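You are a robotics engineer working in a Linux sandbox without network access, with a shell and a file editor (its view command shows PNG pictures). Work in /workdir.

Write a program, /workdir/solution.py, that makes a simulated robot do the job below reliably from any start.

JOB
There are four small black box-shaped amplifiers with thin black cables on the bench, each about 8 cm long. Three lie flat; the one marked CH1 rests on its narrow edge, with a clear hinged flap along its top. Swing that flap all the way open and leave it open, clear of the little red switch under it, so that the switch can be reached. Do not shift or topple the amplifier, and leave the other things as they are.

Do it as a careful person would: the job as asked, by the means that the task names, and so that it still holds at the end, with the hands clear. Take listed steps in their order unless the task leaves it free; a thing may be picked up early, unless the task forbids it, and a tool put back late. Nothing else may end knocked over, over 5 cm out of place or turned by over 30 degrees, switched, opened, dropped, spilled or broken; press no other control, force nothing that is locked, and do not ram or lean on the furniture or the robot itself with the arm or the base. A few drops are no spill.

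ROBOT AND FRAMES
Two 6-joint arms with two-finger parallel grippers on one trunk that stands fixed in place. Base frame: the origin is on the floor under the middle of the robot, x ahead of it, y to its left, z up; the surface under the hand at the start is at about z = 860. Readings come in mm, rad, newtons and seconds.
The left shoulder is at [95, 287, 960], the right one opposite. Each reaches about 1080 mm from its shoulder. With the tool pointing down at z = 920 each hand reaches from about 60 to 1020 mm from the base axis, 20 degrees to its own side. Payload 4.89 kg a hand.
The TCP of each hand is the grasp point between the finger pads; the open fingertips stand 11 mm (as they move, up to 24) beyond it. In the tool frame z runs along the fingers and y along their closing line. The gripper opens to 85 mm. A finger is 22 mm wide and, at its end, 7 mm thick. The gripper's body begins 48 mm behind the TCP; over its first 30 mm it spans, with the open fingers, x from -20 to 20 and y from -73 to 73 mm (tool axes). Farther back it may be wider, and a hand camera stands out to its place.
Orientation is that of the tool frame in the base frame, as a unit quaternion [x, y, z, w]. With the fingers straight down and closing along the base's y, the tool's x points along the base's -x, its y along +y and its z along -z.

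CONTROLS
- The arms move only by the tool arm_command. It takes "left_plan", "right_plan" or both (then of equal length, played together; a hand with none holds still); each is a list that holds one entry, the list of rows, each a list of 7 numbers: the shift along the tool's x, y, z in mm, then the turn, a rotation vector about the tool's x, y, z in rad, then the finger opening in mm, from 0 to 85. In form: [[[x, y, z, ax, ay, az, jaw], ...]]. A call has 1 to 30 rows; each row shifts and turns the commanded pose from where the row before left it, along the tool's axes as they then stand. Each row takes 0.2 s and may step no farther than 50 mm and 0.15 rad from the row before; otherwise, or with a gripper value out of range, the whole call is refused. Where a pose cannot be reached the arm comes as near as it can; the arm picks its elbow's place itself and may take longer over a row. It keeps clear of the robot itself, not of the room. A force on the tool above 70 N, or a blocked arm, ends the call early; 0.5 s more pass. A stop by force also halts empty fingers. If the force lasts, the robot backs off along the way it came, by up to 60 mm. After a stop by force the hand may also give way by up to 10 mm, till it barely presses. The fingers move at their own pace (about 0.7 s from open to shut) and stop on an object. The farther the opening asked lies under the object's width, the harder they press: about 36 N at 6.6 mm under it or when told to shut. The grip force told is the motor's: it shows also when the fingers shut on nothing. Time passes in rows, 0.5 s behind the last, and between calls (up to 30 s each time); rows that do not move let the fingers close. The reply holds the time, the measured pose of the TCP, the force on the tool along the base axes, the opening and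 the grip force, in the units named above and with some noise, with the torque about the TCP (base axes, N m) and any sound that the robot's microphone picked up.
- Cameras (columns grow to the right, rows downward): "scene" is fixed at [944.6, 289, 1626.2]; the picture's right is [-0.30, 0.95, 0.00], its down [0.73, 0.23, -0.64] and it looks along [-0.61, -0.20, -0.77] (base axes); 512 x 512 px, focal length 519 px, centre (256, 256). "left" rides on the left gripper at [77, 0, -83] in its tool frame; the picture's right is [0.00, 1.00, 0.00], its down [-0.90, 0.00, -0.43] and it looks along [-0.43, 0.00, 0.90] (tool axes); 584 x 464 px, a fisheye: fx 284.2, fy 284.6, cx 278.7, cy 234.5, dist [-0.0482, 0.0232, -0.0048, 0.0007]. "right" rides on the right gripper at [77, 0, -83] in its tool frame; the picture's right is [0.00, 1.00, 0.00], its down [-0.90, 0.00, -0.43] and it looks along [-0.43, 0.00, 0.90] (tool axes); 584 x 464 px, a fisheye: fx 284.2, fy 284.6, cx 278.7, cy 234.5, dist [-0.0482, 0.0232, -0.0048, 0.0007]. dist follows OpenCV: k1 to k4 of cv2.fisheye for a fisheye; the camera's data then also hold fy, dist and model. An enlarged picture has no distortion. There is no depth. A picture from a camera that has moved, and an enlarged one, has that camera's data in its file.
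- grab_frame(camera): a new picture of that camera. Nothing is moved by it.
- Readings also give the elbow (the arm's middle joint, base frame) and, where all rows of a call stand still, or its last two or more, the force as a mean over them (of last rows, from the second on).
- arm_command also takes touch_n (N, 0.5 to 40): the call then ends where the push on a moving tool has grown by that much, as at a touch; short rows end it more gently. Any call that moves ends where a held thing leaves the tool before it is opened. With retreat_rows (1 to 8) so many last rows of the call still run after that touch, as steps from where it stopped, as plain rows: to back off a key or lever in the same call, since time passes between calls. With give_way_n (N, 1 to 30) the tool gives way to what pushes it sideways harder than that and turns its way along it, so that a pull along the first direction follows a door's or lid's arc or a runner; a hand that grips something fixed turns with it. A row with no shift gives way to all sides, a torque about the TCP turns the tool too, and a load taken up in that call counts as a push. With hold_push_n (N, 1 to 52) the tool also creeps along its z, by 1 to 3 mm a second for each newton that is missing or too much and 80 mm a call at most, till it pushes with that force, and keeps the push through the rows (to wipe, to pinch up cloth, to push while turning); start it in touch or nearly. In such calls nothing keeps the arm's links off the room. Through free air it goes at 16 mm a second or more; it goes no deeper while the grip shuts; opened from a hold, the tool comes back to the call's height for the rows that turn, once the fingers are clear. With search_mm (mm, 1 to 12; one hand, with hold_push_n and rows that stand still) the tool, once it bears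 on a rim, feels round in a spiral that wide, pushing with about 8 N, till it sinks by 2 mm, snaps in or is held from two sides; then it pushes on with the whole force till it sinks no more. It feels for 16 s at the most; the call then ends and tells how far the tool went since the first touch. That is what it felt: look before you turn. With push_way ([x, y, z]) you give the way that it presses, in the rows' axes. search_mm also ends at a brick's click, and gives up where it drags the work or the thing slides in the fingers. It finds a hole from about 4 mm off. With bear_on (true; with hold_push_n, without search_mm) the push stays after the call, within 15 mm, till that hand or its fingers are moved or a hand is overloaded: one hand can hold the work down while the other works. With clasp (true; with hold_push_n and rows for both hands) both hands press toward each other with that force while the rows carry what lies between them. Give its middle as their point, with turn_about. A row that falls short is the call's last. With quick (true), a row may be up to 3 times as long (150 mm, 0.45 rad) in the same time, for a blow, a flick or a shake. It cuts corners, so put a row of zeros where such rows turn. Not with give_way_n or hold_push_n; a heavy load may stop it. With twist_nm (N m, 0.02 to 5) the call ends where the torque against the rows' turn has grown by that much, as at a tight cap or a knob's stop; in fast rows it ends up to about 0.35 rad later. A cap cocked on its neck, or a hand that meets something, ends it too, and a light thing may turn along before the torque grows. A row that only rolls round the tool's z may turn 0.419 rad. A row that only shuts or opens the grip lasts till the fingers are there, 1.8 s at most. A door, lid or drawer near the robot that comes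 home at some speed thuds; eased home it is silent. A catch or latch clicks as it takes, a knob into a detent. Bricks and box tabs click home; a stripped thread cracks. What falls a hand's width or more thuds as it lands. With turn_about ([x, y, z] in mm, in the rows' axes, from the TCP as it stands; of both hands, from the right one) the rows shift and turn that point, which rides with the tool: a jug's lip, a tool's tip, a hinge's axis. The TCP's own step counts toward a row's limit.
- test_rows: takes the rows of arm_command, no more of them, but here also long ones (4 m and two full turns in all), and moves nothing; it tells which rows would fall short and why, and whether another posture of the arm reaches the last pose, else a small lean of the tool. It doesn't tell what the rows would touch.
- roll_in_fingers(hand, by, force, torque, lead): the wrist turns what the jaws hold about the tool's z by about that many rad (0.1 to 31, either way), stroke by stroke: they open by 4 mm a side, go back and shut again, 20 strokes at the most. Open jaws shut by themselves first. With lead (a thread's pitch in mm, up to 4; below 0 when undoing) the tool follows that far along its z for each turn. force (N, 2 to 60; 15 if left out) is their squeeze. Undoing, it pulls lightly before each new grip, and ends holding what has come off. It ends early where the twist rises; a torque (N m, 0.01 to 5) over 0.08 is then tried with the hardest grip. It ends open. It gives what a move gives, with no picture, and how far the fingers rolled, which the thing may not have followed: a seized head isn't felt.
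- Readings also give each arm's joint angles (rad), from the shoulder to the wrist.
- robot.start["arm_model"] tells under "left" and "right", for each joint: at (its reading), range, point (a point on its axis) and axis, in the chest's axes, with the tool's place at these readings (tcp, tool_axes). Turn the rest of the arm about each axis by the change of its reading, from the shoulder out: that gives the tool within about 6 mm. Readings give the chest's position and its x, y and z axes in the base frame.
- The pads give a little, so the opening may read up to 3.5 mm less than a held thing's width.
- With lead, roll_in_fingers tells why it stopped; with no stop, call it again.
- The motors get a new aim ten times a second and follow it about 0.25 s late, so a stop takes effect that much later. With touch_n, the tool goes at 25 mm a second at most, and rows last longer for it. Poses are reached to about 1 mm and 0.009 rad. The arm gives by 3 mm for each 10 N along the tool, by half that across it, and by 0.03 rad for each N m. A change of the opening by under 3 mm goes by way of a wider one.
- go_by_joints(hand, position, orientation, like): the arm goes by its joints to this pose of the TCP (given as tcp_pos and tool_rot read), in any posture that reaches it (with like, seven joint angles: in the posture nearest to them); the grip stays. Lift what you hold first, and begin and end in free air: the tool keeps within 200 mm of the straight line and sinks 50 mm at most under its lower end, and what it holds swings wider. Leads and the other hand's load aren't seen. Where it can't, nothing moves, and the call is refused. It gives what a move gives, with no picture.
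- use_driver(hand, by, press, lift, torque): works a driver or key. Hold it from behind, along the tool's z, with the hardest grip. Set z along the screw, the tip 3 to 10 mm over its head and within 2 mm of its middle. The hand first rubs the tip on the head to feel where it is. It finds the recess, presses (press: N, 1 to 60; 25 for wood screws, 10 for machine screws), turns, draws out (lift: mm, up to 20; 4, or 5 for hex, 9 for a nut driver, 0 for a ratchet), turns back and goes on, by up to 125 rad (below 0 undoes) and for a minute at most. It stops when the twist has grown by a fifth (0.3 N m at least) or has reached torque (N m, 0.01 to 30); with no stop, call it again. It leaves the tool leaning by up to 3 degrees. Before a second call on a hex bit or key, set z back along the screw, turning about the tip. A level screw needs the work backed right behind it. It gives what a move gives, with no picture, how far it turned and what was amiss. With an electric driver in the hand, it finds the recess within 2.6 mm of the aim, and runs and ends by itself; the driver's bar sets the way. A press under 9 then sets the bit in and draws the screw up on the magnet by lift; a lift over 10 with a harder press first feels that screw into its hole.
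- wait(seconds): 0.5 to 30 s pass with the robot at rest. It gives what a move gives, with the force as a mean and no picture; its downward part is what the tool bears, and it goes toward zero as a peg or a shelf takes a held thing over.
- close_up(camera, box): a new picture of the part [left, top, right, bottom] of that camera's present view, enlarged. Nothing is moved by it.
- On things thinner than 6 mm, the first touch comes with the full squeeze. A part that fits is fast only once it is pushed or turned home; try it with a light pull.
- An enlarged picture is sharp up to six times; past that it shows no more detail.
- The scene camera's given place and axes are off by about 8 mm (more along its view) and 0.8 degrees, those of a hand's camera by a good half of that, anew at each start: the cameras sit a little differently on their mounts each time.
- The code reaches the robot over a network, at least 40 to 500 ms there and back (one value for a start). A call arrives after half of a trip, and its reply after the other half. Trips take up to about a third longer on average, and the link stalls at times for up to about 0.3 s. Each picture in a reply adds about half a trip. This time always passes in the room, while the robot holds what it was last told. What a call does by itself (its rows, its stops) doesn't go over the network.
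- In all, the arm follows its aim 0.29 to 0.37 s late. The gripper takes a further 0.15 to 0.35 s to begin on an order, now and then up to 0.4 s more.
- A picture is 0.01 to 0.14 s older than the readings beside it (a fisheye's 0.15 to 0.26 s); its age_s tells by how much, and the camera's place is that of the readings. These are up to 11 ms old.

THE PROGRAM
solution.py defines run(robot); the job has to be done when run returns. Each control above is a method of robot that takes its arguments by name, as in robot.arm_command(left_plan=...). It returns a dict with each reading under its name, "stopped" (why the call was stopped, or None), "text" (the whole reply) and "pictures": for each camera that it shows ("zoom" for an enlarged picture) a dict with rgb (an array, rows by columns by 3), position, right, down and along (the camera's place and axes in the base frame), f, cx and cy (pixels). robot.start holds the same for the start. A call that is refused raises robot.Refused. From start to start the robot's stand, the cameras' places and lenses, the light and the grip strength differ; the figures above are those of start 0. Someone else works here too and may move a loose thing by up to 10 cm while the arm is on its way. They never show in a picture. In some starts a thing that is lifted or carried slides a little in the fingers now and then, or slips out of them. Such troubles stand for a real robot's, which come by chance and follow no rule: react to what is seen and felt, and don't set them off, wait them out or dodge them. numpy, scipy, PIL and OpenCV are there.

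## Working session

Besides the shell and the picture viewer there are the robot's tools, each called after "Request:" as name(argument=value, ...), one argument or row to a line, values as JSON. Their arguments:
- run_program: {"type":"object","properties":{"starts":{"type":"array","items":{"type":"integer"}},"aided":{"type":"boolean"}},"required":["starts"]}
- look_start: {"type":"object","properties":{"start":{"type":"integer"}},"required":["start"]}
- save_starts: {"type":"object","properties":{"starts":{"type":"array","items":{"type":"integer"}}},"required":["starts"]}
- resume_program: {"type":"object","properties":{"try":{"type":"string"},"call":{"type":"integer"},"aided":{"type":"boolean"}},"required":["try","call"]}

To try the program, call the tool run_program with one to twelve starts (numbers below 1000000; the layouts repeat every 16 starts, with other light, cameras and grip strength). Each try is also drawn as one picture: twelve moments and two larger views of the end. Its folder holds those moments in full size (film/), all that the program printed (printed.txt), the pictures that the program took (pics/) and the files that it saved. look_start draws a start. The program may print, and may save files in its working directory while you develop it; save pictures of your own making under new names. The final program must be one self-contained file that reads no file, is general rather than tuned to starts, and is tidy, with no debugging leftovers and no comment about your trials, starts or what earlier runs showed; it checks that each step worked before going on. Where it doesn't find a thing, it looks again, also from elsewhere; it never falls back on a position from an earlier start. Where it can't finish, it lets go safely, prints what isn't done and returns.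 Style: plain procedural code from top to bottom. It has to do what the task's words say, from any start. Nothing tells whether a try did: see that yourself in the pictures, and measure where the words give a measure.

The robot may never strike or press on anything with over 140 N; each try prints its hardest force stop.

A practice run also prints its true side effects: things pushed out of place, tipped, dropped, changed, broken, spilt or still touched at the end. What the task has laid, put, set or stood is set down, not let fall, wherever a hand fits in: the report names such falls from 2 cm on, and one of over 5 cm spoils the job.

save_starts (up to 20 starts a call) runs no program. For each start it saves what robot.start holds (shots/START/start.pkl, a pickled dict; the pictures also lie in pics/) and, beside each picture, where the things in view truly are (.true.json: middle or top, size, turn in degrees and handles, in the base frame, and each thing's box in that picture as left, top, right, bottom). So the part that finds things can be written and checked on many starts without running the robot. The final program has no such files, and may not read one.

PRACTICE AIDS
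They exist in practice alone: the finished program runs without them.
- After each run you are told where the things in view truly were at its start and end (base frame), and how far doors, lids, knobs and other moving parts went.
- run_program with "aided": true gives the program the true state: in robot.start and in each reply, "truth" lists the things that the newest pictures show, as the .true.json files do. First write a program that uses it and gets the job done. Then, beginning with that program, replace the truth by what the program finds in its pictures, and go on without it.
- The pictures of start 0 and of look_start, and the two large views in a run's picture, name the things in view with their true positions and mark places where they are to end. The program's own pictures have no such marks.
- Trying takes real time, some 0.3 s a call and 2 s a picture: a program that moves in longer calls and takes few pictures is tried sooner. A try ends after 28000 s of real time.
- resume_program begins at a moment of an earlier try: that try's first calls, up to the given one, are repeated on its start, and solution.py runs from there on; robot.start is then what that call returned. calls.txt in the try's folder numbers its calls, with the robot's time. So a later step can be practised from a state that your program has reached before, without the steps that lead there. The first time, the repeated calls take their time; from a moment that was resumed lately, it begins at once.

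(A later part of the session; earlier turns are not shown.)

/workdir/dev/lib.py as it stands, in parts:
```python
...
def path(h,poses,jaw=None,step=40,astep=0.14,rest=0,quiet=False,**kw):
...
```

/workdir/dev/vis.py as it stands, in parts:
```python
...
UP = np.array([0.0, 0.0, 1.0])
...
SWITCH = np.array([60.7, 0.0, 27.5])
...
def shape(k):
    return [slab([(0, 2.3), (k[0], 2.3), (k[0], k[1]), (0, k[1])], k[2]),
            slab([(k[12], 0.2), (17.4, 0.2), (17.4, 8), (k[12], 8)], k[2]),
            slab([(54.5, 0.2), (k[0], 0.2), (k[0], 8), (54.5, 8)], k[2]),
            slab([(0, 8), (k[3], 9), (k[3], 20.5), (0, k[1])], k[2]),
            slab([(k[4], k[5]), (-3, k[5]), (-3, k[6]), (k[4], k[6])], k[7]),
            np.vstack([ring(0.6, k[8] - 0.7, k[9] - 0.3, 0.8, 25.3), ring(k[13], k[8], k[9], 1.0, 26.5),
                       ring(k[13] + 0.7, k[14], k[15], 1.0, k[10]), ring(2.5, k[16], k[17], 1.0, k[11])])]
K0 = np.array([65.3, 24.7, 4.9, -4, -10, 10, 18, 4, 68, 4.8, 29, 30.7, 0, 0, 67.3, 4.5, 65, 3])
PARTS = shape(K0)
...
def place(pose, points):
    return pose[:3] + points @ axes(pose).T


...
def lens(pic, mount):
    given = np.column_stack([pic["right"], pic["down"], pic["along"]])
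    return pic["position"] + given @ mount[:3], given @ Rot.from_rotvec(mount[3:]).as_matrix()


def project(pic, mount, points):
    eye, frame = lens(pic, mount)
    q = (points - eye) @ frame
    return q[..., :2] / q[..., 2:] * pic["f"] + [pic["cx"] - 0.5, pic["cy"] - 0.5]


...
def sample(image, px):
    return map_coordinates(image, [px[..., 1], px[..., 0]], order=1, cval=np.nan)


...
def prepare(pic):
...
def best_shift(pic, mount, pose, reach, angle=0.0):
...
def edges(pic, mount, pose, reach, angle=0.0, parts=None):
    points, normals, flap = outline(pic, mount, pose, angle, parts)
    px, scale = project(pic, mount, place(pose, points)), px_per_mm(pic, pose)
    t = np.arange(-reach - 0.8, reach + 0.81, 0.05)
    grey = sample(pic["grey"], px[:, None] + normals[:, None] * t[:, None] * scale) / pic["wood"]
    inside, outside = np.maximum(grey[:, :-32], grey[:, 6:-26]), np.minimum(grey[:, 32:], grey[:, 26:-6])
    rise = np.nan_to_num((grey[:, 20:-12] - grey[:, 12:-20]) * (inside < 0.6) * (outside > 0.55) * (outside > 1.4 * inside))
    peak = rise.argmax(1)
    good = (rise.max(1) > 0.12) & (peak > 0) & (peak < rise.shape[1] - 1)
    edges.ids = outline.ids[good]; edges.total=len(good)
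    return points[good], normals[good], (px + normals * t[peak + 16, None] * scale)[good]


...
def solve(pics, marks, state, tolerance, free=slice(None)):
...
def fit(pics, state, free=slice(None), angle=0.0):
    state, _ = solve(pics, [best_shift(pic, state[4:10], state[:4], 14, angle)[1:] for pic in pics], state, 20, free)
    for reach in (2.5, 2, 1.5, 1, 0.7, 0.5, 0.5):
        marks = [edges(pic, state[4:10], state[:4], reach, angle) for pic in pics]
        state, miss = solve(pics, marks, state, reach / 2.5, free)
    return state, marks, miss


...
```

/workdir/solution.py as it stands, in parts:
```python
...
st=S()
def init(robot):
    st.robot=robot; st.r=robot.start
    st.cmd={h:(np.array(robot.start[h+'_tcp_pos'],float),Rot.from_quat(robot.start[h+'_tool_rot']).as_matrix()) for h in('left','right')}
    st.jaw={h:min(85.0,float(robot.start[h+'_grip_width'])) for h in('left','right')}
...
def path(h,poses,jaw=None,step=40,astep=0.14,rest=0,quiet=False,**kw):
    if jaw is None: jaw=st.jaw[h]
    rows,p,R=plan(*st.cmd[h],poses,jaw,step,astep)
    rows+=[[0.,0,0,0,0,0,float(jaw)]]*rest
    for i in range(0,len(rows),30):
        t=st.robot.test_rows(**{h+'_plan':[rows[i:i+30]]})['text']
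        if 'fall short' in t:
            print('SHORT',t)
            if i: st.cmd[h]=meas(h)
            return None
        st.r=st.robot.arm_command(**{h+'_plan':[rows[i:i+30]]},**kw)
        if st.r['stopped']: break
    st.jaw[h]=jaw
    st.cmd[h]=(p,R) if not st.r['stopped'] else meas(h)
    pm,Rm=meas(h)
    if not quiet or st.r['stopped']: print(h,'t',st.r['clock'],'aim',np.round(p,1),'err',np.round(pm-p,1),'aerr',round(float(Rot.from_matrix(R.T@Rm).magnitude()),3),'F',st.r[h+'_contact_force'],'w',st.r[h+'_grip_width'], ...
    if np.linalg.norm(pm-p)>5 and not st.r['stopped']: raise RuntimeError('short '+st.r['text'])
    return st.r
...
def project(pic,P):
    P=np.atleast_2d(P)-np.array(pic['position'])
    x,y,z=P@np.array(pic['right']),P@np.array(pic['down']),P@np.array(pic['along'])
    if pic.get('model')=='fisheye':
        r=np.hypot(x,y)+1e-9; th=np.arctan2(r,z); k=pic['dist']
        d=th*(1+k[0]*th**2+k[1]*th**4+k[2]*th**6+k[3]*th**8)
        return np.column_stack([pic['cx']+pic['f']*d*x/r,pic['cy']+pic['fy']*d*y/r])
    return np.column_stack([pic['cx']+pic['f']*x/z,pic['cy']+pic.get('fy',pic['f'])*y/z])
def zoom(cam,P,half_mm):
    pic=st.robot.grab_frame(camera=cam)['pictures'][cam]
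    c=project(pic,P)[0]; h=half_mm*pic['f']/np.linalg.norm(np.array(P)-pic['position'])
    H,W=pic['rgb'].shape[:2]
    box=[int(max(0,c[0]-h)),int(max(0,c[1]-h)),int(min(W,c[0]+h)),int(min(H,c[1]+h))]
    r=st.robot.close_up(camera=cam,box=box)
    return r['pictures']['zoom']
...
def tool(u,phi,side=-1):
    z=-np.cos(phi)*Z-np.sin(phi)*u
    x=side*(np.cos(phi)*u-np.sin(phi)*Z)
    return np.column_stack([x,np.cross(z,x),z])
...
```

View /workdir/pics/m.png

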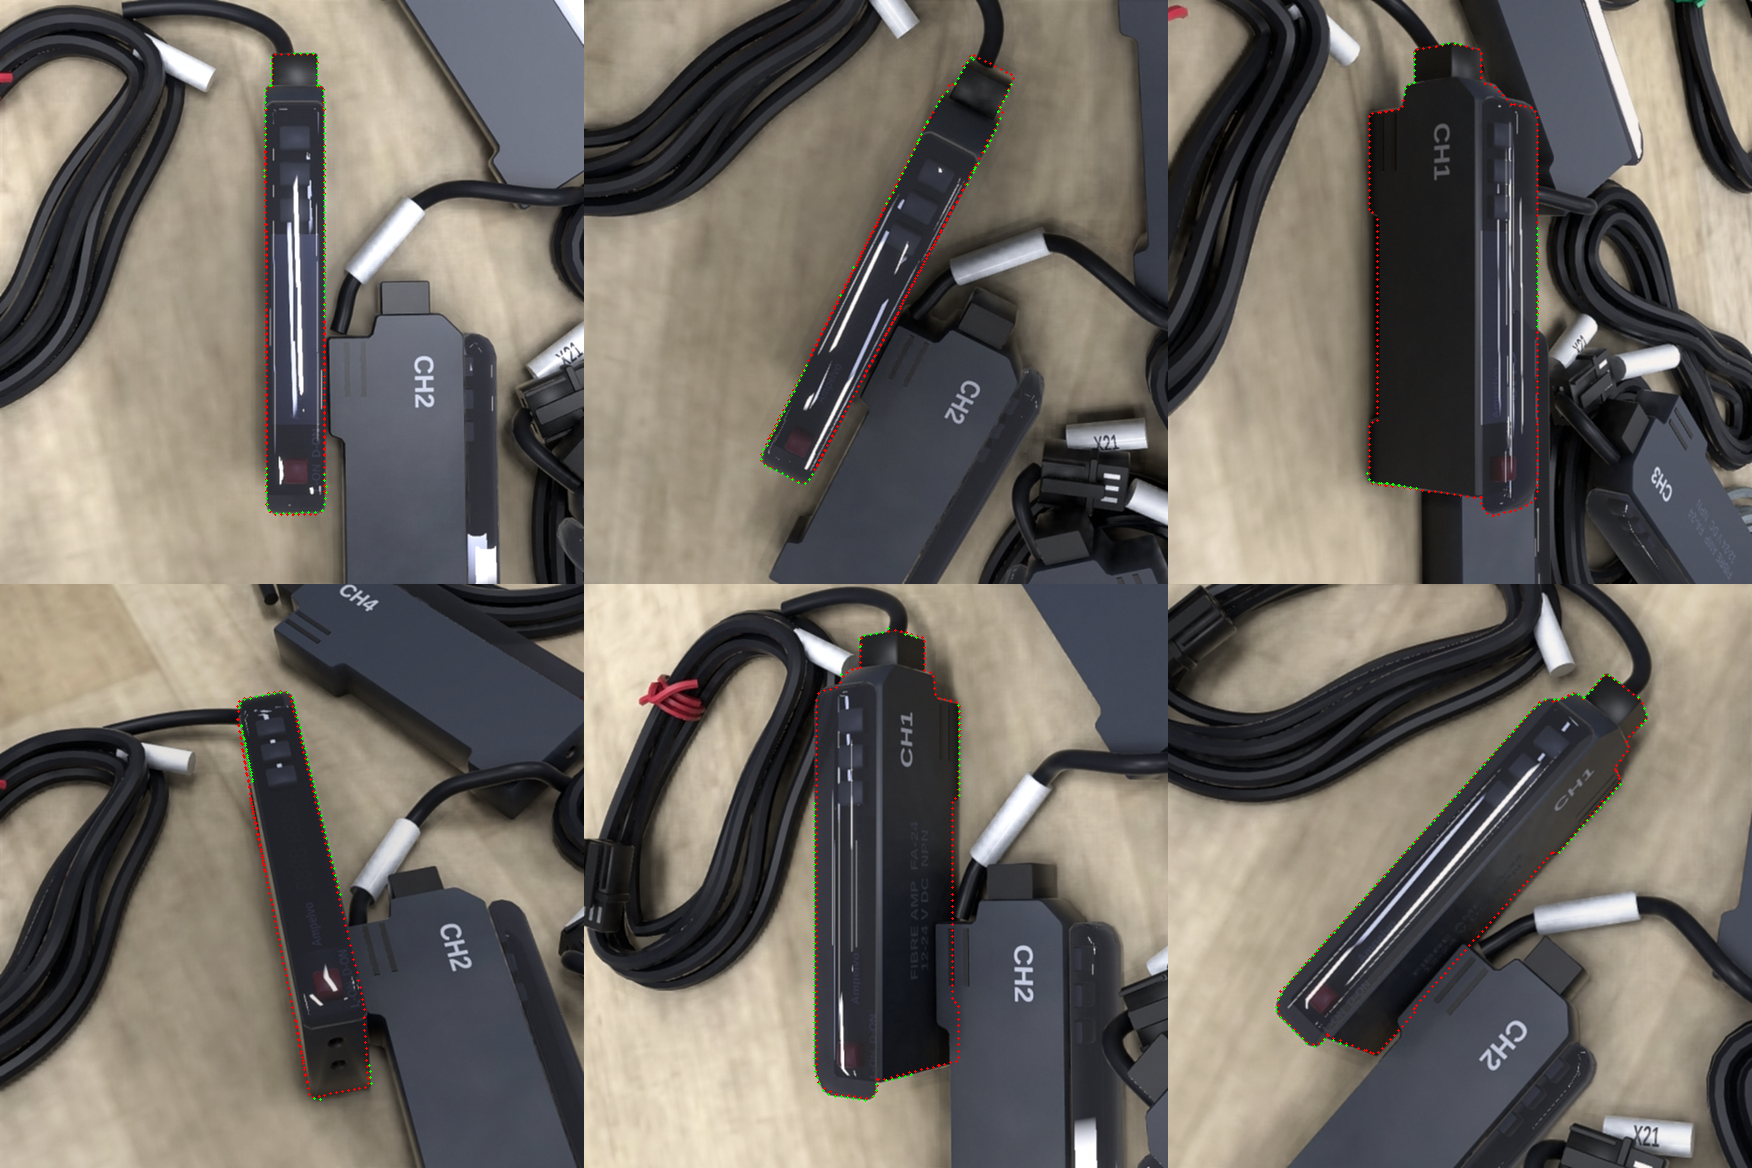

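```bash
cd /workdir; python3 - <<'EOF'
s=open('dev/vis.py').read()
s=s.replace("K0 = np.array([65.3, 24.7, 4.9, -4, -10, 10, 18, 4, 68, 4.8, 29, 30.7, 0, 0, 67.3, 4.5, 65, 3])","K0 = np.array([65.0, 24.7, 4.9, -4, -10.1, 10.1, 18.4, 3.9, 67.9, 4.8, 29.8, 30.7, 0, 0.2, 66.3, 4.7, 65, 3])")
s=s.replace("(inside < 0.6) * (outside > 0.55) * (outside > 1.4 * inside)","(inside < 0.6) * (outside > 0.45) * (outside > 1.4 * inside)")
s+='''

def stitch(tiles):
    f, size = 850.0, 1700
    whole = dict(tiles[0], f=f, cx=size / 2, cy=size / 2, rgb=np.zeros((size, size, 3), np.uint8))
    for tile in tiles:
        k = f / tile["f"]
        warp = np.array([[k, 0, size / 2 - 0.5 - k * (tile["cx"] - 0.5)], [0, k, size / 2 - 0.5 - k * (tile["cy"] - 0.5)]])
        cv2.warpAffine(tile["rgb"], warp, (size, size), dst=whole["rgb"], borderMode=cv2.BORDER_TRANSPARENT)
    return prepare(whole)


def red_spots(pic, mount, height):
    r, g, b = cv2.split(cv2.GaussianBlur(pic["rgb"].astype(np.float32), (0, 0), 1.5))
    red = np.minimum(r - g, r + b - 2 * g) / (r + 20)
    _, _, stats, middles = cv2.connectedComponentsWithStats((red > 0.13).astype(np.uint8))
    eye, frame = lens(pic, mount)
    spots = []
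    for stat, px in zip(stats[1:], middles[1:]):
        ray = frame @ np.r_[(px - [pic["cx"] - 0.5, pic["cy"] - 0.5]) / pic["f"], 1]
        depth = (height - eye[2]) / min(ray[2], -0.1)
        if 2 < stat[4] * (depth / pic["f"]) ** 2 < 45 and max(stat[2:4]) * depth / pic["f"] < 10:
            spots.append(eye + ray * depth)
    return spots


def candidates(pic, mount, bench):
    found = []
    for spot in red_spots(pic, mount, bench + SWITCH[2]):
        poses = [np.r_[spot - Rot.from_rotvec(UP * yaw).apply(SWITCH), yaw] for yaw in np.radians(np.arange(0, 360, 3))]
        spine = np.array([[a, s, 22.0] for a in range(0, 66, 3) for s in (-3, 0, 3)])
        dark = [np.nan_to_num(1 - sample(pic["light"], project(pic, mount, place(pose, spine)))).mean() for pose in poses]
        scored = [(best_shift(pic, mount, pose, 2)[0], pose) for pose, d in zip(poses, dark) if d > 0.8]
        if scored:
            found.append(max(scored, key=lambda item: item[0]))
    return sorted(found, key=lambda item: -item[0])
'''
open('dev/vis.py','w').write(s)
EOF
cat > dev/t4.py <<'EOF'
import sys,pickle,time; sys.path.insert(0,'dev')
from vis import *
np.set_printoptions(precision=2,suppress=True,linewidth=200)
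ims=[]
for s in (0,1,2,7,8,14):
    D=pickle.load(open(f'runs/006_start{s}/data.pkl','rb'))
    t=time.time(); W=stitch(D['over']); C=candidates(W,np.zeros(6),860)
    print(s,D['t1']['pivot'],'t',round(time.time()-t,1),len(red_spots(W,np.zeros(6),887)),[(round(float(a),2),np.round(p[:2]).tolist(),round(np.degrees(p[3]))) for a,p in C[:3]])
    P=[prepare(p) for p in D['close']]
    x=np.r_[np.array(D['t1']['pivot'])+[3,-3,-26],np.radians(252),np.zeros(7)]
    x,marks,miss=fit(P,x); print('   ',x[:3],round(np.degrees(x[3]),2),x[4:7],x[7:10]*1000,x[10].round(2),[len(m[0]) for m in marks],np.median(abs(miss)).round(3),solve.sd[:3])
    ims.append(cv2.resize(W['rgb'],(600,600),interpolation=cv2.INTER_AREA))
cv2.imwrite('pics/m.png',np.hstack(ims[:3])[:,:,::-1])
EOF
python3 dev/t4.py
```

```text
0 [576.0, 99.0, 886.0] t 2.4 6 [(0.6, [573.0, 88.0], 255), (0.17, [594.0, 118.0], 300), (0.03, [594.0, 4.0], 306)]
    [576.02  98.48 860.35] 255.91 [ 3.29  1.92 -3.76] [-1.2   6.02  1.44] 0.07 [271, 142, 90, 164, 93] 0.068 [0.3  0.17 0.12]
1 [626.0, 49.0, 886.0] t 0.7 0 []
    [626.3   48.45 860.21] 255.31 [-2.1   2.06  1.69] [-1.53  4.6  -0.05] 0.08 [149, 114, 95, 164, 100] 0.066 [0.29 0.17 0.12]
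2 [626.0, -1.0, 886.0] t 2.1 5 [(0.55, [626.0, -7.0], 255), (0.06, [730.0, -107.0], 216), (0.01, [642.0, -63.0], 255)]
    [626.42  -1.13 860.22] 255.25 [ 0.38  1.45 -6.08] [-0.91  0.25 -0.36] 0.01 [139, 103, 88, 138, 91] 0.035 [0.31 0.18 0.12]
7 [626.0, 49.0, 886.0] t 1.7 2 [(0.54, [625.0, 48.0], 255), (0.13, [730.0, -55.0], 216)]
    [627.34  48.16 859.34] 255.0 [ 3.53 -2.01  2.73] [-0.28 -1.69  3.48] 0.08 [217, 114, 99, 212, 99] 0.072 [0.29 0.17 0.11]
8 [626.0, -1.0, 886.0] t 2.2 2 [(0.35, [628.0, -10.0], 255), (0.05, [787.0, 65.0], 354)]
    [626.17  -0.28 860.44] 254.89 [5.99 0.28 2.55] [ 2.32  4.66 -4.43] 0.06 [275, 134, 76, 172, 81] 0.109 [0.33 0.18 0.16]
14 [626.0, 0.0, 886.0] t 1.9 4 [(0.38, [628.0, -5.0], 255), (0.09, [646.0, -68.0], 255), (0.04, [672.0, -39.0], 285)]
    [626.59  -1.38 859.9 ] 255.12 [ 4.04 -2.42  2.15] [1.08 2.9  0.46] 0.04 [233, 113, 95, 233, 99] 0.054 [0.27 0.17 0.12]
```

View /workdir/pics/m.png

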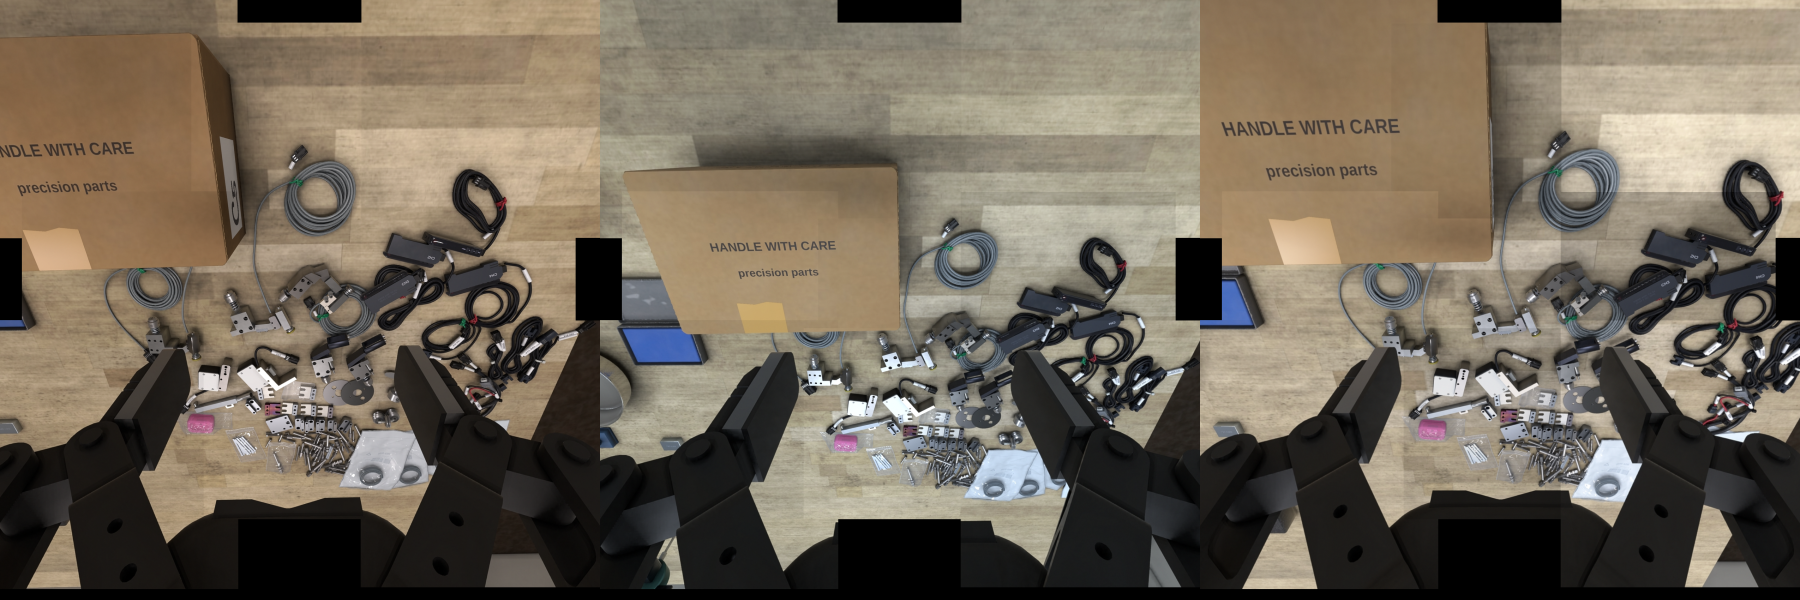

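```bash
cd /workdir; cat > dev/main.py <<'EOF'
"""Swing open the clear flap of the amplifier that stands on its narrow edge.

The right hand's camera finds the amplifier by its red switch and its outline. The shut fingertips
then lift the flap by its overhanging lip and push it round its hinge to the stop. Nothing is gripped.
Lengths are in mm, angles in rad.
"""
import cv2
import numpy as np
from scipy.ndimage import map_coordinates
from scipy.spatial.transform import Rotation

UP = np.array([0.0, 0.0, 1.0])
BENCH = 860.0

# The amplifier's frame: x from the hinge towards the flap's free end, z up from the bench.
# Its pose is [x, y, z, yaw]; its parts are convex point sets, and the flap is the last of them.
HINGE = np.array([0.0, 0.0, 26.0])
SWITCH = np.array([60.7, 0.0, 27.5])
MIDDLE = np.array([29.0, 0.0, 18.0])
BODY = [np.array([[x, side * half, z] for x, z in profile for side in (-1, 1)]) for half, profile in (
    (4.9, [(0, 2.3), (65, 2.3), (65, 24.7), (0, 24.7)]),
    (4.9, [(0, 0.2), (17.4, 0.2), (17.4, 8), (0, 8)]),
    (4.9, [(54.5, 0.2), (65, 0.2), (65, 8), (54.5, 8)]),
    (4.9, [(0, 8), (-4, 9), (-4, 20.5), (0, 24.7)]),
    (3.9, [(-10.1, 10.1), (-3, 10.1), (-3, 18.4), (-10.1, 18.4)]))]
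FLAP = np.array([[x, side * y, z] for back, front, half, z in (
    (0.6, 67.2, 4.5, 25.3), (0.2, 67.9, 4.8, 26.5), (0.9, 66.3, 4.7, 29.8), (2.5, 65.0, 3.0, 30.7))
    for x, y in ((back, half - 1), (back + 1, half), (front - 1, half), (front, half - 1)) for side in (-1, 1)])
FULLY_OPEN = np.radians(110)

# A fit's state: the pose, the error of the camera's mount (shift, turn) and a bias of the edges.
SPREAD = np.array([50, 50, 10, 0.5, 4, 4, 4, 0.007, 0.007, 0.007, 0.1])
POSE, MOUNT = slice(0, 4), slice(4, 10)

FINGER_LENGTH = 24.3
FINGER_HALF_WIDTH = 11.0
LEAN = np.radians(30)
LIP_RADIUS = 66.2
PUSH_RADIUS = 59.0


class Trouble(Exception):
    """A step did not work."""


# ---------------------------------------------------------------- geometry

def turn(rotation_vector):
    return Rotation.from_rotvec(rotation_vector).as_matrix()


def place(pose, points):
    return pose[:3] + points @ turn(UP * pose[3]).T


def swung(points, angle):
    return HINGE + (points - HINGE) @ turn([0, -angle, 0]).T


def tool_axes(heading, pitch=0.0, roll=0.0):
    """Fingers down and the camera on the side `heading`; a positive pitch brings the camera over the fingertips."""
    return turn(UP * heading) @ turn([roll, 0, 0]) @ turn([0, -pitch, 0]) @ np.diag([1.0, -1.0, -1.0])


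def wrapped(angle):
    return (angle + np.pi) % (2 * np.pi) - np.pi


# ---------------------------------------------------------------- pictures

def lens(pic, mount):
    given = np.column_stack([pic["right"], pic["down"], pic["along"]])
    return pic["position"] + given @ mount[:3], given @ turn(mount[3:])


def project(pic, mount, points):
    eye, frame = lens(pic, mount)
    q = (points - eye) @ frame
    return q[..., :2] / q[..., 2:] * pic["f"] + [pic["cx"] - 0.5, pic["cy"] - 0.5]


def px_per_mm(pic, pose):
    return pic["f"] / ((place(pose, MIDDLE) - pic["position"]) @ pic["along"])


def sample(image, px):
    return map_coordinates(image, [px[..., 1], px[..., 0]], order=1, cval=np.nan)


def prepare(pic):
    """Add to a picture its colours and its brightness, both scaled by those of the bench's wood."""
    rgb = pic["rgb"].astype(np.float32)
    soft = cv2.GaussianBlur(rgb, (0, 0), 3)
    warm = soft[..., 0] + soft[..., 1] - 2 * soft[..., 2] - 2 * np.abs(soft[..., 0] - soft[..., 1])
    bright = soft.mean(2) > np.percentile(soft.mean(2), 50)
    wood = np.median(rgb[bright & (warm >= np.median(warm[bright]))], axis=0) + 1
    return dict(pic, colour=rgb / wood * np.float32([175, 155, 120]),
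                grey=cv2.GaussianBlur(rgb.mean(2) / wood.mean(), (0, 0), 0.8))


def stitch(tiles):
    """Join enlarged pictures that were taken from one place."""
    f, size = 850.0, 1700
    whole = dict(tiles[0], f=f, cx=size / 2, cy=size / 2, colour=np.zeros((size, size, 3), np.float32),
                 grey=np.full((size, size), np.nan, np.float32))
    for tile in tiles:
        k = f / tile["f"]
        warp = np.array([[k, 0, (size - 1) / 2 - k * (tile["cx"] - 0.5)], [0, k, (size - 1) / 2 - k * (tile["cy"] - 0.5)]])
        for layer in ("colour", "grey"):
            cv2.warpAffine(tile[layer], warp, (size, size), dst=whole[layer], borderMode=cv2.BORDER_TRANSPARENT)
    return whole


def outline(pic, state, angle):
    """Model points on the silhouette, their pixels, their outward normals, and which of them are the flap's."""
    scale = px_per_mm(pic, state[POSE])
    hulls, points, normals = [], [], []
    for part in BODY + [swung(FLAP, angle)]:
        px = project(pic, state[MOUNT], place(state[POSE], part))
        a = cv2.convexHull(px.astype(np.float32), returnPoints=False)[:, 0]
        b = np.roll(a, -1)
        side = px[b] - px[a]
        length = np.linalg.norm(side, axis=1) + 1e-9
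        out = np.column_stack([side[:, 1], -side[:, 0]]) / length[:, None]
        hulls.append((out, (out * px[a]).sum(1)))
        way = np.arange(scale / 2, length.sum(), scale)
        j = np.searchsorted(np.cumsum(length), way)
        t = ((np.cumsum(length)[j] - way) / length[j])[:, None]
        points.append(part[a[j]] * t + part[b[j]] * (1 - t))
        normals.append(out[j])
    of_flap = np.arange(sum(map(len, points))) >= sum(map(len, points[:-1]))
    points, normals = np.vstack(points), np.vstack(normals)
    px = project(pic, state[MOUNT], place(state[POSE], points))
    free = np.all([((px + normals * 0.15 * scale) @ out.T - reach).max(1) > 0 for out, reach in hulls], axis=0)
    return points[free], px[free], normals[free], of_flap[free]


def lightness(pic, px):
    return np.clip((sample(pic["grey"], px) - 0.42) / 0.25, 0, 1)


def match(pic, state, angle, reach):
    """Slide the silhouette over the picture: the best score (dark inside, light outside) and its marks."""
    points, px, normals, _ = outline(pic, state, angle)
    scale = px_per_mm(pic, state[POSE])
    steps = np.arange(-reach, reach + 0.1) * scale
    shifts = np.stack(np.meshgrid(steps, steps), -1).reshape(-1, 1, 2)
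    inside, outside = (lightness(pic, (px + normals * depth * scale)[::2] + shifts) for depth in (-1.3, 1.3))
    scores = np.nan_to_num(outside * (1 - inside) - inside).mean(1)
    return scores.max(), (points, normals, px + shifts[scores.argmax()])


def edges(pic, state, angle, reach):
    """Marks at the sharp steps from dark to light that lie within `reach` of the silhouette."""
    points, px, normals, _ = outline(pic, state, angle)
    t = np.arange(-reach - 0.8, reach + 0.81, 0.05) * px_per_mm(pic, state[POSE])
    grey = sample(pic["grey"], px[:, None] + normals[:, None] * t[:, None])
    inside, outside = np.maximum(grey[:, :-32], grey[:, 6:-26]), np.minimum(grey[:, 32:], grey[:, 26:-6])
    rise = np.nan_to_num((grey[:, 20:-12] - grey[:, 12:-20]) * ((inside < 0.6) & (outside > 0.45) & (outside > 1.4 * inside)))
    peak = rise.argmax(1)
    good = (rise.max(1) > 0.12) & (peak > 0) & (peak < rise.shape[1] - 1)
    return points[good], normals[good], (px + normals * t[peak + 16, None])[good]


def solve(pics, marks, state, tolerance, free):
    """Robust least squares: change the `free` part of the state so that the silhouettes meet their marks."""
    def misses(x):
        return np.concatenate([((project(pic, x[MOUNT], place(x[POSE], points)) - px) * normals).sum(1)
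                               / px_per_mm(pic, state[POSE]) + x[-1] for pic, (points, normals, px) in zip(pics, marks)])

    state = state.copy()
    for _ in range(3):
        miss = misses(state)
        slope = np.column_stack([(misses(state + step * 1e-4) - miss) / 1e-4 for step in np.diag(SPREAD)[free]])
        weight = 0.2 / max(tolerance, 0.3) ** 2 / (1 + (miss / tolerance) ** 2) ** 2
        prior = (np.r_[np.zeros(4), state[4:]] / SPREAD)[free]
        normal = slope.T @ (slope * weight[:, None]) + np.eye(len(prior))
        state[free] -= SPREAD[free] * np.linalg.solve(normal, slope.T @ (weight * miss) + prior)
    return state


def fit(pics, state, angle, reach, free):
    """Fit the model to the pictures; also give, for each picture, the share of the silhouette that lies on edges."""
    if reach:
        state = solve(pics, [match(pic, state, angle, reach)[1] for pic in pics], state, 20, free)
    for band in (2.5, 2, 1.5, 1, 0.7, 0.5, 0.5):
        state = solve(pics, [edges(pic, state, angle, band) for pic in pics], state, band / 2.5, free)
    return state, np.array([len(edges(pic, state, angle, 0.4)[0]) / len(outline(pic, state, angle)[0]) for pic in pics])


def flap_angle(pics, state):
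    """The flap's angle: the one at which most of its silhouette lies on steps from dark to light."""
    def score(angle):
        total = 0.0
        for pic in pics:
            _, px, normals, of_flap = outline(pic, state, angle)
            step = normals[of_flap] * 0.6 * px_per_mm(pic, state[POSE])
            inside, outside = sample(pic["grey"], px[of_flap] - step), sample(pic["grey"], px[of_flap] + step)
            total += np.nan_to_num(np.clip(np.log((outside + 0.1) / (inside + 0.1)), -0.4, 0.4)).mean()
        return total / len(pics)

    angles = np.radians(np.arange(0, 120, 0.5))
    scores = np.array([score(angle) for angle in angles])
    flap_angle.scores = scores
    return angles[scores.argmax()], scores.max()


def candidates(pic, mount):
    """States that put the switch on a small red spot and the body on a matching outline, the best first."""
    r, g, b = cv2.split(cv2.GaussianBlur(pic["colour"], (0, 0), 1.5))
    red = np.minimum(r - g, r + b - 2 * g) / (r + 20)
    eye, frame = lens(pic, mount)
    spine = np.array([[x, y, 22.0] for x in range(0, 66, 3) for y in (-3, 0, 3)])
    found, spots = [], []
    for level in (0.2, 0.13, 0.08):
        _, _, stats, middles = cv2.connectedComponentsWithStats((red > level).astype(np.uint8))
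        for stat, px in zip(stats[1:], middles[1:]):
            ray = frame @ np.r_[(px - [pic["cx"] - 0.5, pic["cy"] - 0.5]) / pic["f"], 1]
            depth = (BENCH + SWITCH[2] - eye[2]) / min(ray[2], -0.1)
            spot, mm = eye + ray * depth, depth / pic["f"]
            if 2 < stat[4] * mm ** 2 < 45 and max(stat[2:4]) * mm < 10 and all(np.linalg.norm(spot - s) > 3 for s in spots):
                spots.append(spot)
    for spot in spots:
        states = [np.r_[spot - turn(UP * yaw) @ SWITCH, yaw, mount, 0] for yaw in np.radians(np.arange(0, 360, 3))]
        scored = [(match(pic, state, 0.0, 2)[0], state) for state in states
                  if np.nan_to_num(lightness(pic, project(pic, mount, place(state[POSE], spine))), nan=1).mean() < 0.2]
        if scored:
            found.append(max(scored, key=lambda item: item[0]))
    return sorted(found, key=lambda item: -item[0])


# ---------------------------------------------------------------- the arm

def measured(reading, hand):
    return np.array(reading[hand + "_tcp_pos"], float), Rotation.from_quat(reading[hand + "_tool_rot"]).as_matrix()


def new_arm(robot, hand):
    """The arm's commanded pose and opening, its last reading, and where its camera sits on the tool."""
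    position, axes = measured(robot.start, hand)
    pic = robot.start["pictures"][hand]
    return {"robot": robot, "hand": hand, "pose": (position, axes), "jaw": 85.0, "reading": robot.start,
            "camera": pic, "eye": (pic["position"] - position) @ axes,
            "view": axes.T @ np.column_stack([pic["right"], pic["down"], pic["along"]]),
            "base": np.array(robot.start["arm_model"][hand]["point"][0])}


def rows_through(arm, poses, step, swivel):
    """Rows that lead through the poses, rounded as the robot takes them, and the pose where they end."""
    position, axes = arm["pose"]
    rows = []
    for goal, goal_axes in poses:
        origin, origin_axes = position, axes
        whole = Rotation.from_matrix(axes.T @ goal_axes).as_rotvec()
        count = int(max(np.linalg.norm(goal - origin) / step, np.linalg.norm(whole) / swivel)) + 1
        for share in np.arange(1, count + 1) / count:
            shift = np.round((origin + (goal - origin) * share - position) @ axes, 1)
            twist = np.round(Rotation.from_matrix(axes.T @ origin_axes @ turn(whole * share)).as_rotvec(), 3)
            rows.append([*shift.tolist(), *twist.tolist(), arm["jaw"]])
            position, axes = position + axes @ shift, axes @ turn(twist)
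    return rows, (position, axes)


def reachable(arm, poses):
    rows, _ = rows_through(arm, poses, 1000, 1.0)
    return "fall short" not in arm["robot"].test_rows(**{arm["hand"] + "_plan": [rows]})["text"]


def go(arm, poses, step=40.0, rest=0, **options):
    """Move through the poses and make sure that the hand has arrived."""
    rows, end = rows_through(arm, poses, step, 0.14)
    rows += [[0.0] * 6 + [arm["jaw"]]] * rest
    for first in range(0, len(rows), 30):
        arm["reading"] = arm["robot"].arm_command(**{arm["hand"] + "_plan": [rows[first:first + 30]]}, **options)
        if arm["reading"]["stopped"]:
            break
    arm["pose"] = measured(arm["reading"], arm["hand"])
    if arm["reading"]["stopped"] or np.linalg.norm(arm["pose"][0] - end[0]) > 4:
        raise Trouble("the hand did not arrive: " + (arm["reading"]["stopped"] or "out of reach"))
    arm["pose"] = end


def inward(arm, point):
    """The heading from a point to the arm's base: with the camera on that side, the wrist is mid-range."""
    return np.arctan2(arm["base"][1] - point[1], arm["base"][0] - point[0])


def travel(arm, position, axes):
    """Go to a pose in free air, by way of the wrist's mid-range if need be; False if it can't be reached."""
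    middle = (arm["pose"][0] + position) / 2
    for poses in ([(position, axes)], [(middle, tool_axes(inward(arm, middle))), (position, axes)]):
        if reachable(arm, poses):
            go(arm, poses, rest=3)
            return True
    return False


def rise(arm, height):
    position, axes = arm["pose"]
    if position[2] < height:
        go(arm, [(np.r_[position[:2], height], axes)])


def enlarge(arm, offset, half):
    """An enlarged picture of the square at `offset` px from the middle of the hand camera's view."""
    rows, columns = arm["camera"]["rgb"].shape[:2]
    half = int(min(half, rows / 2))
    x = int(np.clip(arm["camera"]["cx"] + offset[0], half, columns - half))
    y = int(np.clip(arm["camera"]["cy"] + offset[1], half, rows - half))
    return prepare(arm["robot"].close_up(camera=arm["hand"], box=[x - half, y - half, x + half, y + half])["pictures"]["zoom"])


def look_at(arm, point, radius):
    position, axes = arm["pose"]
    q = ((point - position) @ axes - arm["eye"]) @ arm["view"]
    f = arm["camera"]["f"]
    return enlarge(arm, f * np.arctan(q[:2] / q[2]), f * np.arctan(radius / np.linalg.norm(q)))


def look_around(arm, point, radius, views):
    """Pictures of a point from those of the views (heading, pitch, roll, distance) that can be reached."""
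    pics = []
    for heading, pitch, roll, distance in views:
        axes = tool_axes(heading, np.radians(pitch), np.radians(roll))
        if travel(arm, point - axes @ (arm["eye"] + arm["view"][:, 2] * distance), axes):
            pics.append(look_at(arm, point, radius))
    return pics


# ---------------------------------------------------------------- the job

def work_heading(arm, pose):
    """The camera's side while the fingers work: over the hinge, unless the wrist can't turn that far."""
    heading = pose[3] + np.pi
    return heading if abs(wrapped(heading - inward(arm, pose))) < np.radians(160) else pose[3]


def measure_closely(arm, state):
    """Fit the pose and the camera's mount to views from all round; None if they don't show the standing amplifier."""
    heading = work_heading(arm, state[POSE])
    neutral = inward(arm, state[POSE])
    roll = wrapped(heading - neutral)
    across, opposite = (neutral + np.clip(roll - np.copysign(k * np.pi / 2, roll), -2.5, 2.5) for k in (1, 2))
    pics = look_around(arm, place(state[POSE], MIDDLE), 58, [
        (opposite, 10, 0, 190), (across, -8, 0, 190), (across, 20, 0, 190), (heading, 25, 0, 260),
        (heading, 15, 25, 190), (heading, 15, -25, 190)])
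    if len(pics) < 4:
        return None, pics
    state, support = fit(pics, state, 0.0, 16, slice(None))
    LOG("close", state, support, pics)
    if support.min() < 0.2 or support.mean() < 0.35 or abs(state[2] - BENCH) > 10:
        return None, pics
    return state, pics


def find(arm, mount):
    """Search the bench from several places until a close look confirms the amplifier."""
    arm["jaw"] = 85.0
    for x, y in ((600, 0), (560, 110), (640, -130), (500, -40), (660, 80), (520, 220), (600, -280)):
        rise(arm, BENCH + 200)
        if not travel(arm, np.array([x, y, BENCH + 260]), tool_axes(np.pi)):
            continue
        tiles = [enlarge(arm, (u, v), 73) for v in (-10, -140) for u in (-130, 130, 0)]
        found = candidates(stitch(tiles), mount)
        LOG("survey", found, tiles)
        for score, guess in found[:2]:
            if score > 0.25:
                state, pics = measure_closely(arm, guess)
                if state is not None:
                    return state, pics
    raise Trouble("no amplifier that stands on its edge was found")


def finger_pose(arm, pose, radius, angle, lift=0.0):
    """The tool's pose that puts the fingertips' upper edge at this radius and angle about the hinge."""
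    heading = work_heading(arm, pose)
    side = np.sign(-np.cos(heading - pose[3]))
    axes = tool_axes(heading, side * LEAN)
    edge = place(pose, swung(HINGE + [radius, 0, 0], angle)) + UP * lift
    return edge - axes @ [side * FINGER_HALF_WIDTH, 0, FINGER_LENGTH], axes


def main(robot):
    arm, other = new_arm(robot, "right"), new_arm(robot, "left")
    position, axes = other["pose"]
    go(other, [(np.array([500.0, max(position[1], 450.0), max(position[2], 1150.0)]), axes)])
    state, pics = find(arm, np.zeros(6))
    return arm, state, pics
EOF
cat > dev/log.py <<'EOF'

import pickle
np.set_printoptions(precision=2,suppress=True,linewidth=200)
DATA=[]
def slim(pics): return [{k:v for k,v in p.items() if k not in('colour','grey')} for p in pics]
def LOG(kind,*a):
    if kind=='survey': print(kind,[(round(float(s),2),x[:2].round().tolist(),round(np.degrees(x[3]))) for s,x in a[0][:3]])
    else: print(kind,a[0][:3],round(np.degrees(a[0][3]),2),a[0][4:7],a[0][7:10]*1000,a[0][10].round(2),*a[1:-1])
    DATA.append((kind,*a[:-1],slim(a[-1]))); pickle.dump(DATA,open('data.pkl','wb'))
def edge_at(arm,pose):
    p,R=measured(arm['reading'],arm['hand']); R=arm['pose'][1]
    e=(p+R@[FINGER_HALF_WIDTH,0,FINGER_LENGTH]-pose[:3])@turn(UP*pose[3])
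    return e
def tell(arm):
    r=arm['robot'].grab_frame(camera='right')
    for t in r.get('truth',[]):
        if (t['name']=='fibre amplifier cover' and abs(t['axis'][2])<0.5) or (t['name']=='fibre amplifier' and t['size'][1]<15): print('   TRUE',*[f'{k} {v}' for k,v in t.items() if k in('centre','now','pivot','yaw','tilt','axis')])
EOF
cat > dev/e7.py <<'EOF'
def check(arm,state):
    pose=state[POSE]; h=work_heading(arm,pose); arm['jaw']=85.
    pics=look_around(arm,place(pose,np.array([20,0,35.])),75,[(h,15,-25,250),(h,15,25,250),(h,25,0,250)])
    a,s=flap_angle(pics,state); st,sup=fit(pics,state,a,0,POSE)
    LOG('check',st,sup,round(np.degrees(a),1),round(s,2),(st[:3]-pose[:3])@turn(UP*pose[3]),pics); tell(arm)
    return st,a
def run(robot):
    arm,state,pics=main(robot); pose=state[POSE]; d=np.radians
    F=lambda r,a,l=0: finger_pose(arm,pose,r,d(a),l)
    arm['jaw']=0.
    travel(arm,*F(72,-3.2,30))
    pics.append(look_at(arm,place(pose,MIDDLE),55))
    state,sup=fit(pics,state,0.,0,slice(None)); LOG('hover',state,sup,pics[-1:]); pose=state[POSE]
    go(arm,[F(71,-3.2)],step=5,touch_n=5); print(edge_at(arm,pose))
    go(arm,[F(LIP_RADIUS,-3.2)],step=2); print(edge_at(arm,pose))
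    look_at(arm,place(pose,np.array([65,0,25.])),20)
    for a0,a1 in((-3,4),(4,15),(15,33)):
        go(arm,[F(LIP_RADIUS,a) for a in np.linspace(a0,a1,int((a1-a0)/2)+1)[1:]]); print(a1,edge_at(arm,pose),arm['reading']['right_contact_force']); tell(arm)
    look_at(arm,place(pose,np.array([50,0,45.])),30)
    go(arm,[F(LIP_RADIUS+1,30),F(76,28),F(76,28,60)],step=10)
    state,a=check(arm,state); pose=state[POSE]; a=np.degrees(a)
    if a>25:
        arm['jaw']=0.
        travel(arm,*F(75,a-9,60)); go(arm,[F(75,a-9),F(PUSH_RADIUS,a-9)],step=10)
        for a0,a1 in((a-9,60),(60,100),(100,108),(108,111)):
            go(arm,[F(PUSH_RADIUS,a) for a in np.linspace(a0,a1,int((a1-a0)/3)+1)[1:]]); print(a1,edge_at(arm,pose)); tell(arm)
        go(arm,[F(PUSH_RADIUS,100),F(PUSH_RADIUS+3,90),F(PUSH_RADIUS+3,90,40)],step=10)
        state,a=check(arm,state)
EOF
cat dev/main.py dev/log.py dev/e7.py > solution.py
cat > dev/t4.py <<'EOF'
import sys,pickle,time; sys.path.insert(0,'dev')
from main import *
np.set_printoptions(precision=2,suppress=True,linewidth=200)
for s in (0,1,2,7,8,14):
    D=pickle.load(open(f'runs/006_start{s}/data.pkl','rb'))
    t=time.time(); W=stitch([prepare(p) for p in D['over']]); C=candidates(W,np.zeros(6))
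    print(s,D['t1']['pivot'],'t',round(time.time()-t,1),len(C),[(round(float(a),2),np.round(p[:2]).tolist(),round(np.degrees(p[3]))) for a,p in C[:3]])
    P=[prepare(p) for p in D['close']]
    x=np.r_[np.array(D['t1']['pivot'])+[3,-3,-26],np.radians(252),np.zeros(7)]
    x,sup=fit(P,x,0.,16,slice(None)); print('   ',x[:3],round(np.degrees(x[3]),2),sup,flap_angle(P,x))
print(tool_axes(np.pi).round(2)); print(tool_axes(np.pi/2,0.5).round(2))
EOF
python3 dev/t4.py
```

```text
0 [576.0, 99.0, 886.0] t 2.5 6 [(0.51, [572.0, 89.0], 255), (0.18, [594.0, 118.0], 300), (0.11, [677.0, -7.0], 219)]
    [576.04  98.48 860.34] 255.89 [0.8  0.42 0.43 0.55 0.47] (np.float64(0.0), np.float32(0.2603126))
1 [626.0, 49.0, 886.0] t 2.2 3 [(0.43, [621.0, 45.0], 255), (0.14, [725.0, -59.0], 213), (0.03, [630.0, -11.0], 258)]
    [626.3   48.43 860.2 ] 255.28 [0.42 0.4  0.44 0.48 0.49] (np.float64(0.0), np.float32(0.24765441))
2 [626.0, -1.0, 886.0] t 2.1 6 [(0.46, [625.0, -6.0], 255), (0.25, [650.0, 19.0], 297), (0.11, [675.0, -83.0], 276)]
    [626.44  -1.11 860.22] 255.26 [0.47 0.37 0.46 0.46 0.45] (np.float64(0.0), np.float32(0.23983046))
7 [626.0, 49.0, 886.0] t 2.2 5 [(0.36, [629.0, 48.0], 255), (0.34, [625.0, 48.0], 255), (0.22, [652.0, 78.0], 294)]
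    [627.32  48.12 859.35] 255.01 [0.68 0.37 0.46 0.61 0.48] (np.float64(0.0), np.float32(0.25413397))
8 [626.0, -1.0, 886.0] t 2.0 3 [(0.33, [627.0, -11.0], 255), (0.08, [635.0, -68.0], 255), (0.05, [788.0, 65.0], 354)]
    [625.94  -0.27 860.6 ] 254.88 [0.76 0.45 0.29 0.61 0.39] (np.float64(0.0), np.float32(0.27966768))
14 [626.0, 0.0, 886.0] t 1.6 5 [(0.19, [658.0, -92.0], 66), (0.09, [656.0, -106.0], 135), (0.07, [646.0, -68.0], 255)]
    [626.59  -1.4  859.89] 255.11 [0.74 0.34 0.45 0.67 0.47] (np.float64(0.0), np.float32(0.26160568))
[[-1.  0.  0.]
 [ 0.  1.  0.]
 [ 0.  0. -1.]]
[[ 0.    1.    0.  ]
 [ 0.88 -0.    0.48]
 [ 0.48  0.   -0.88]]
```

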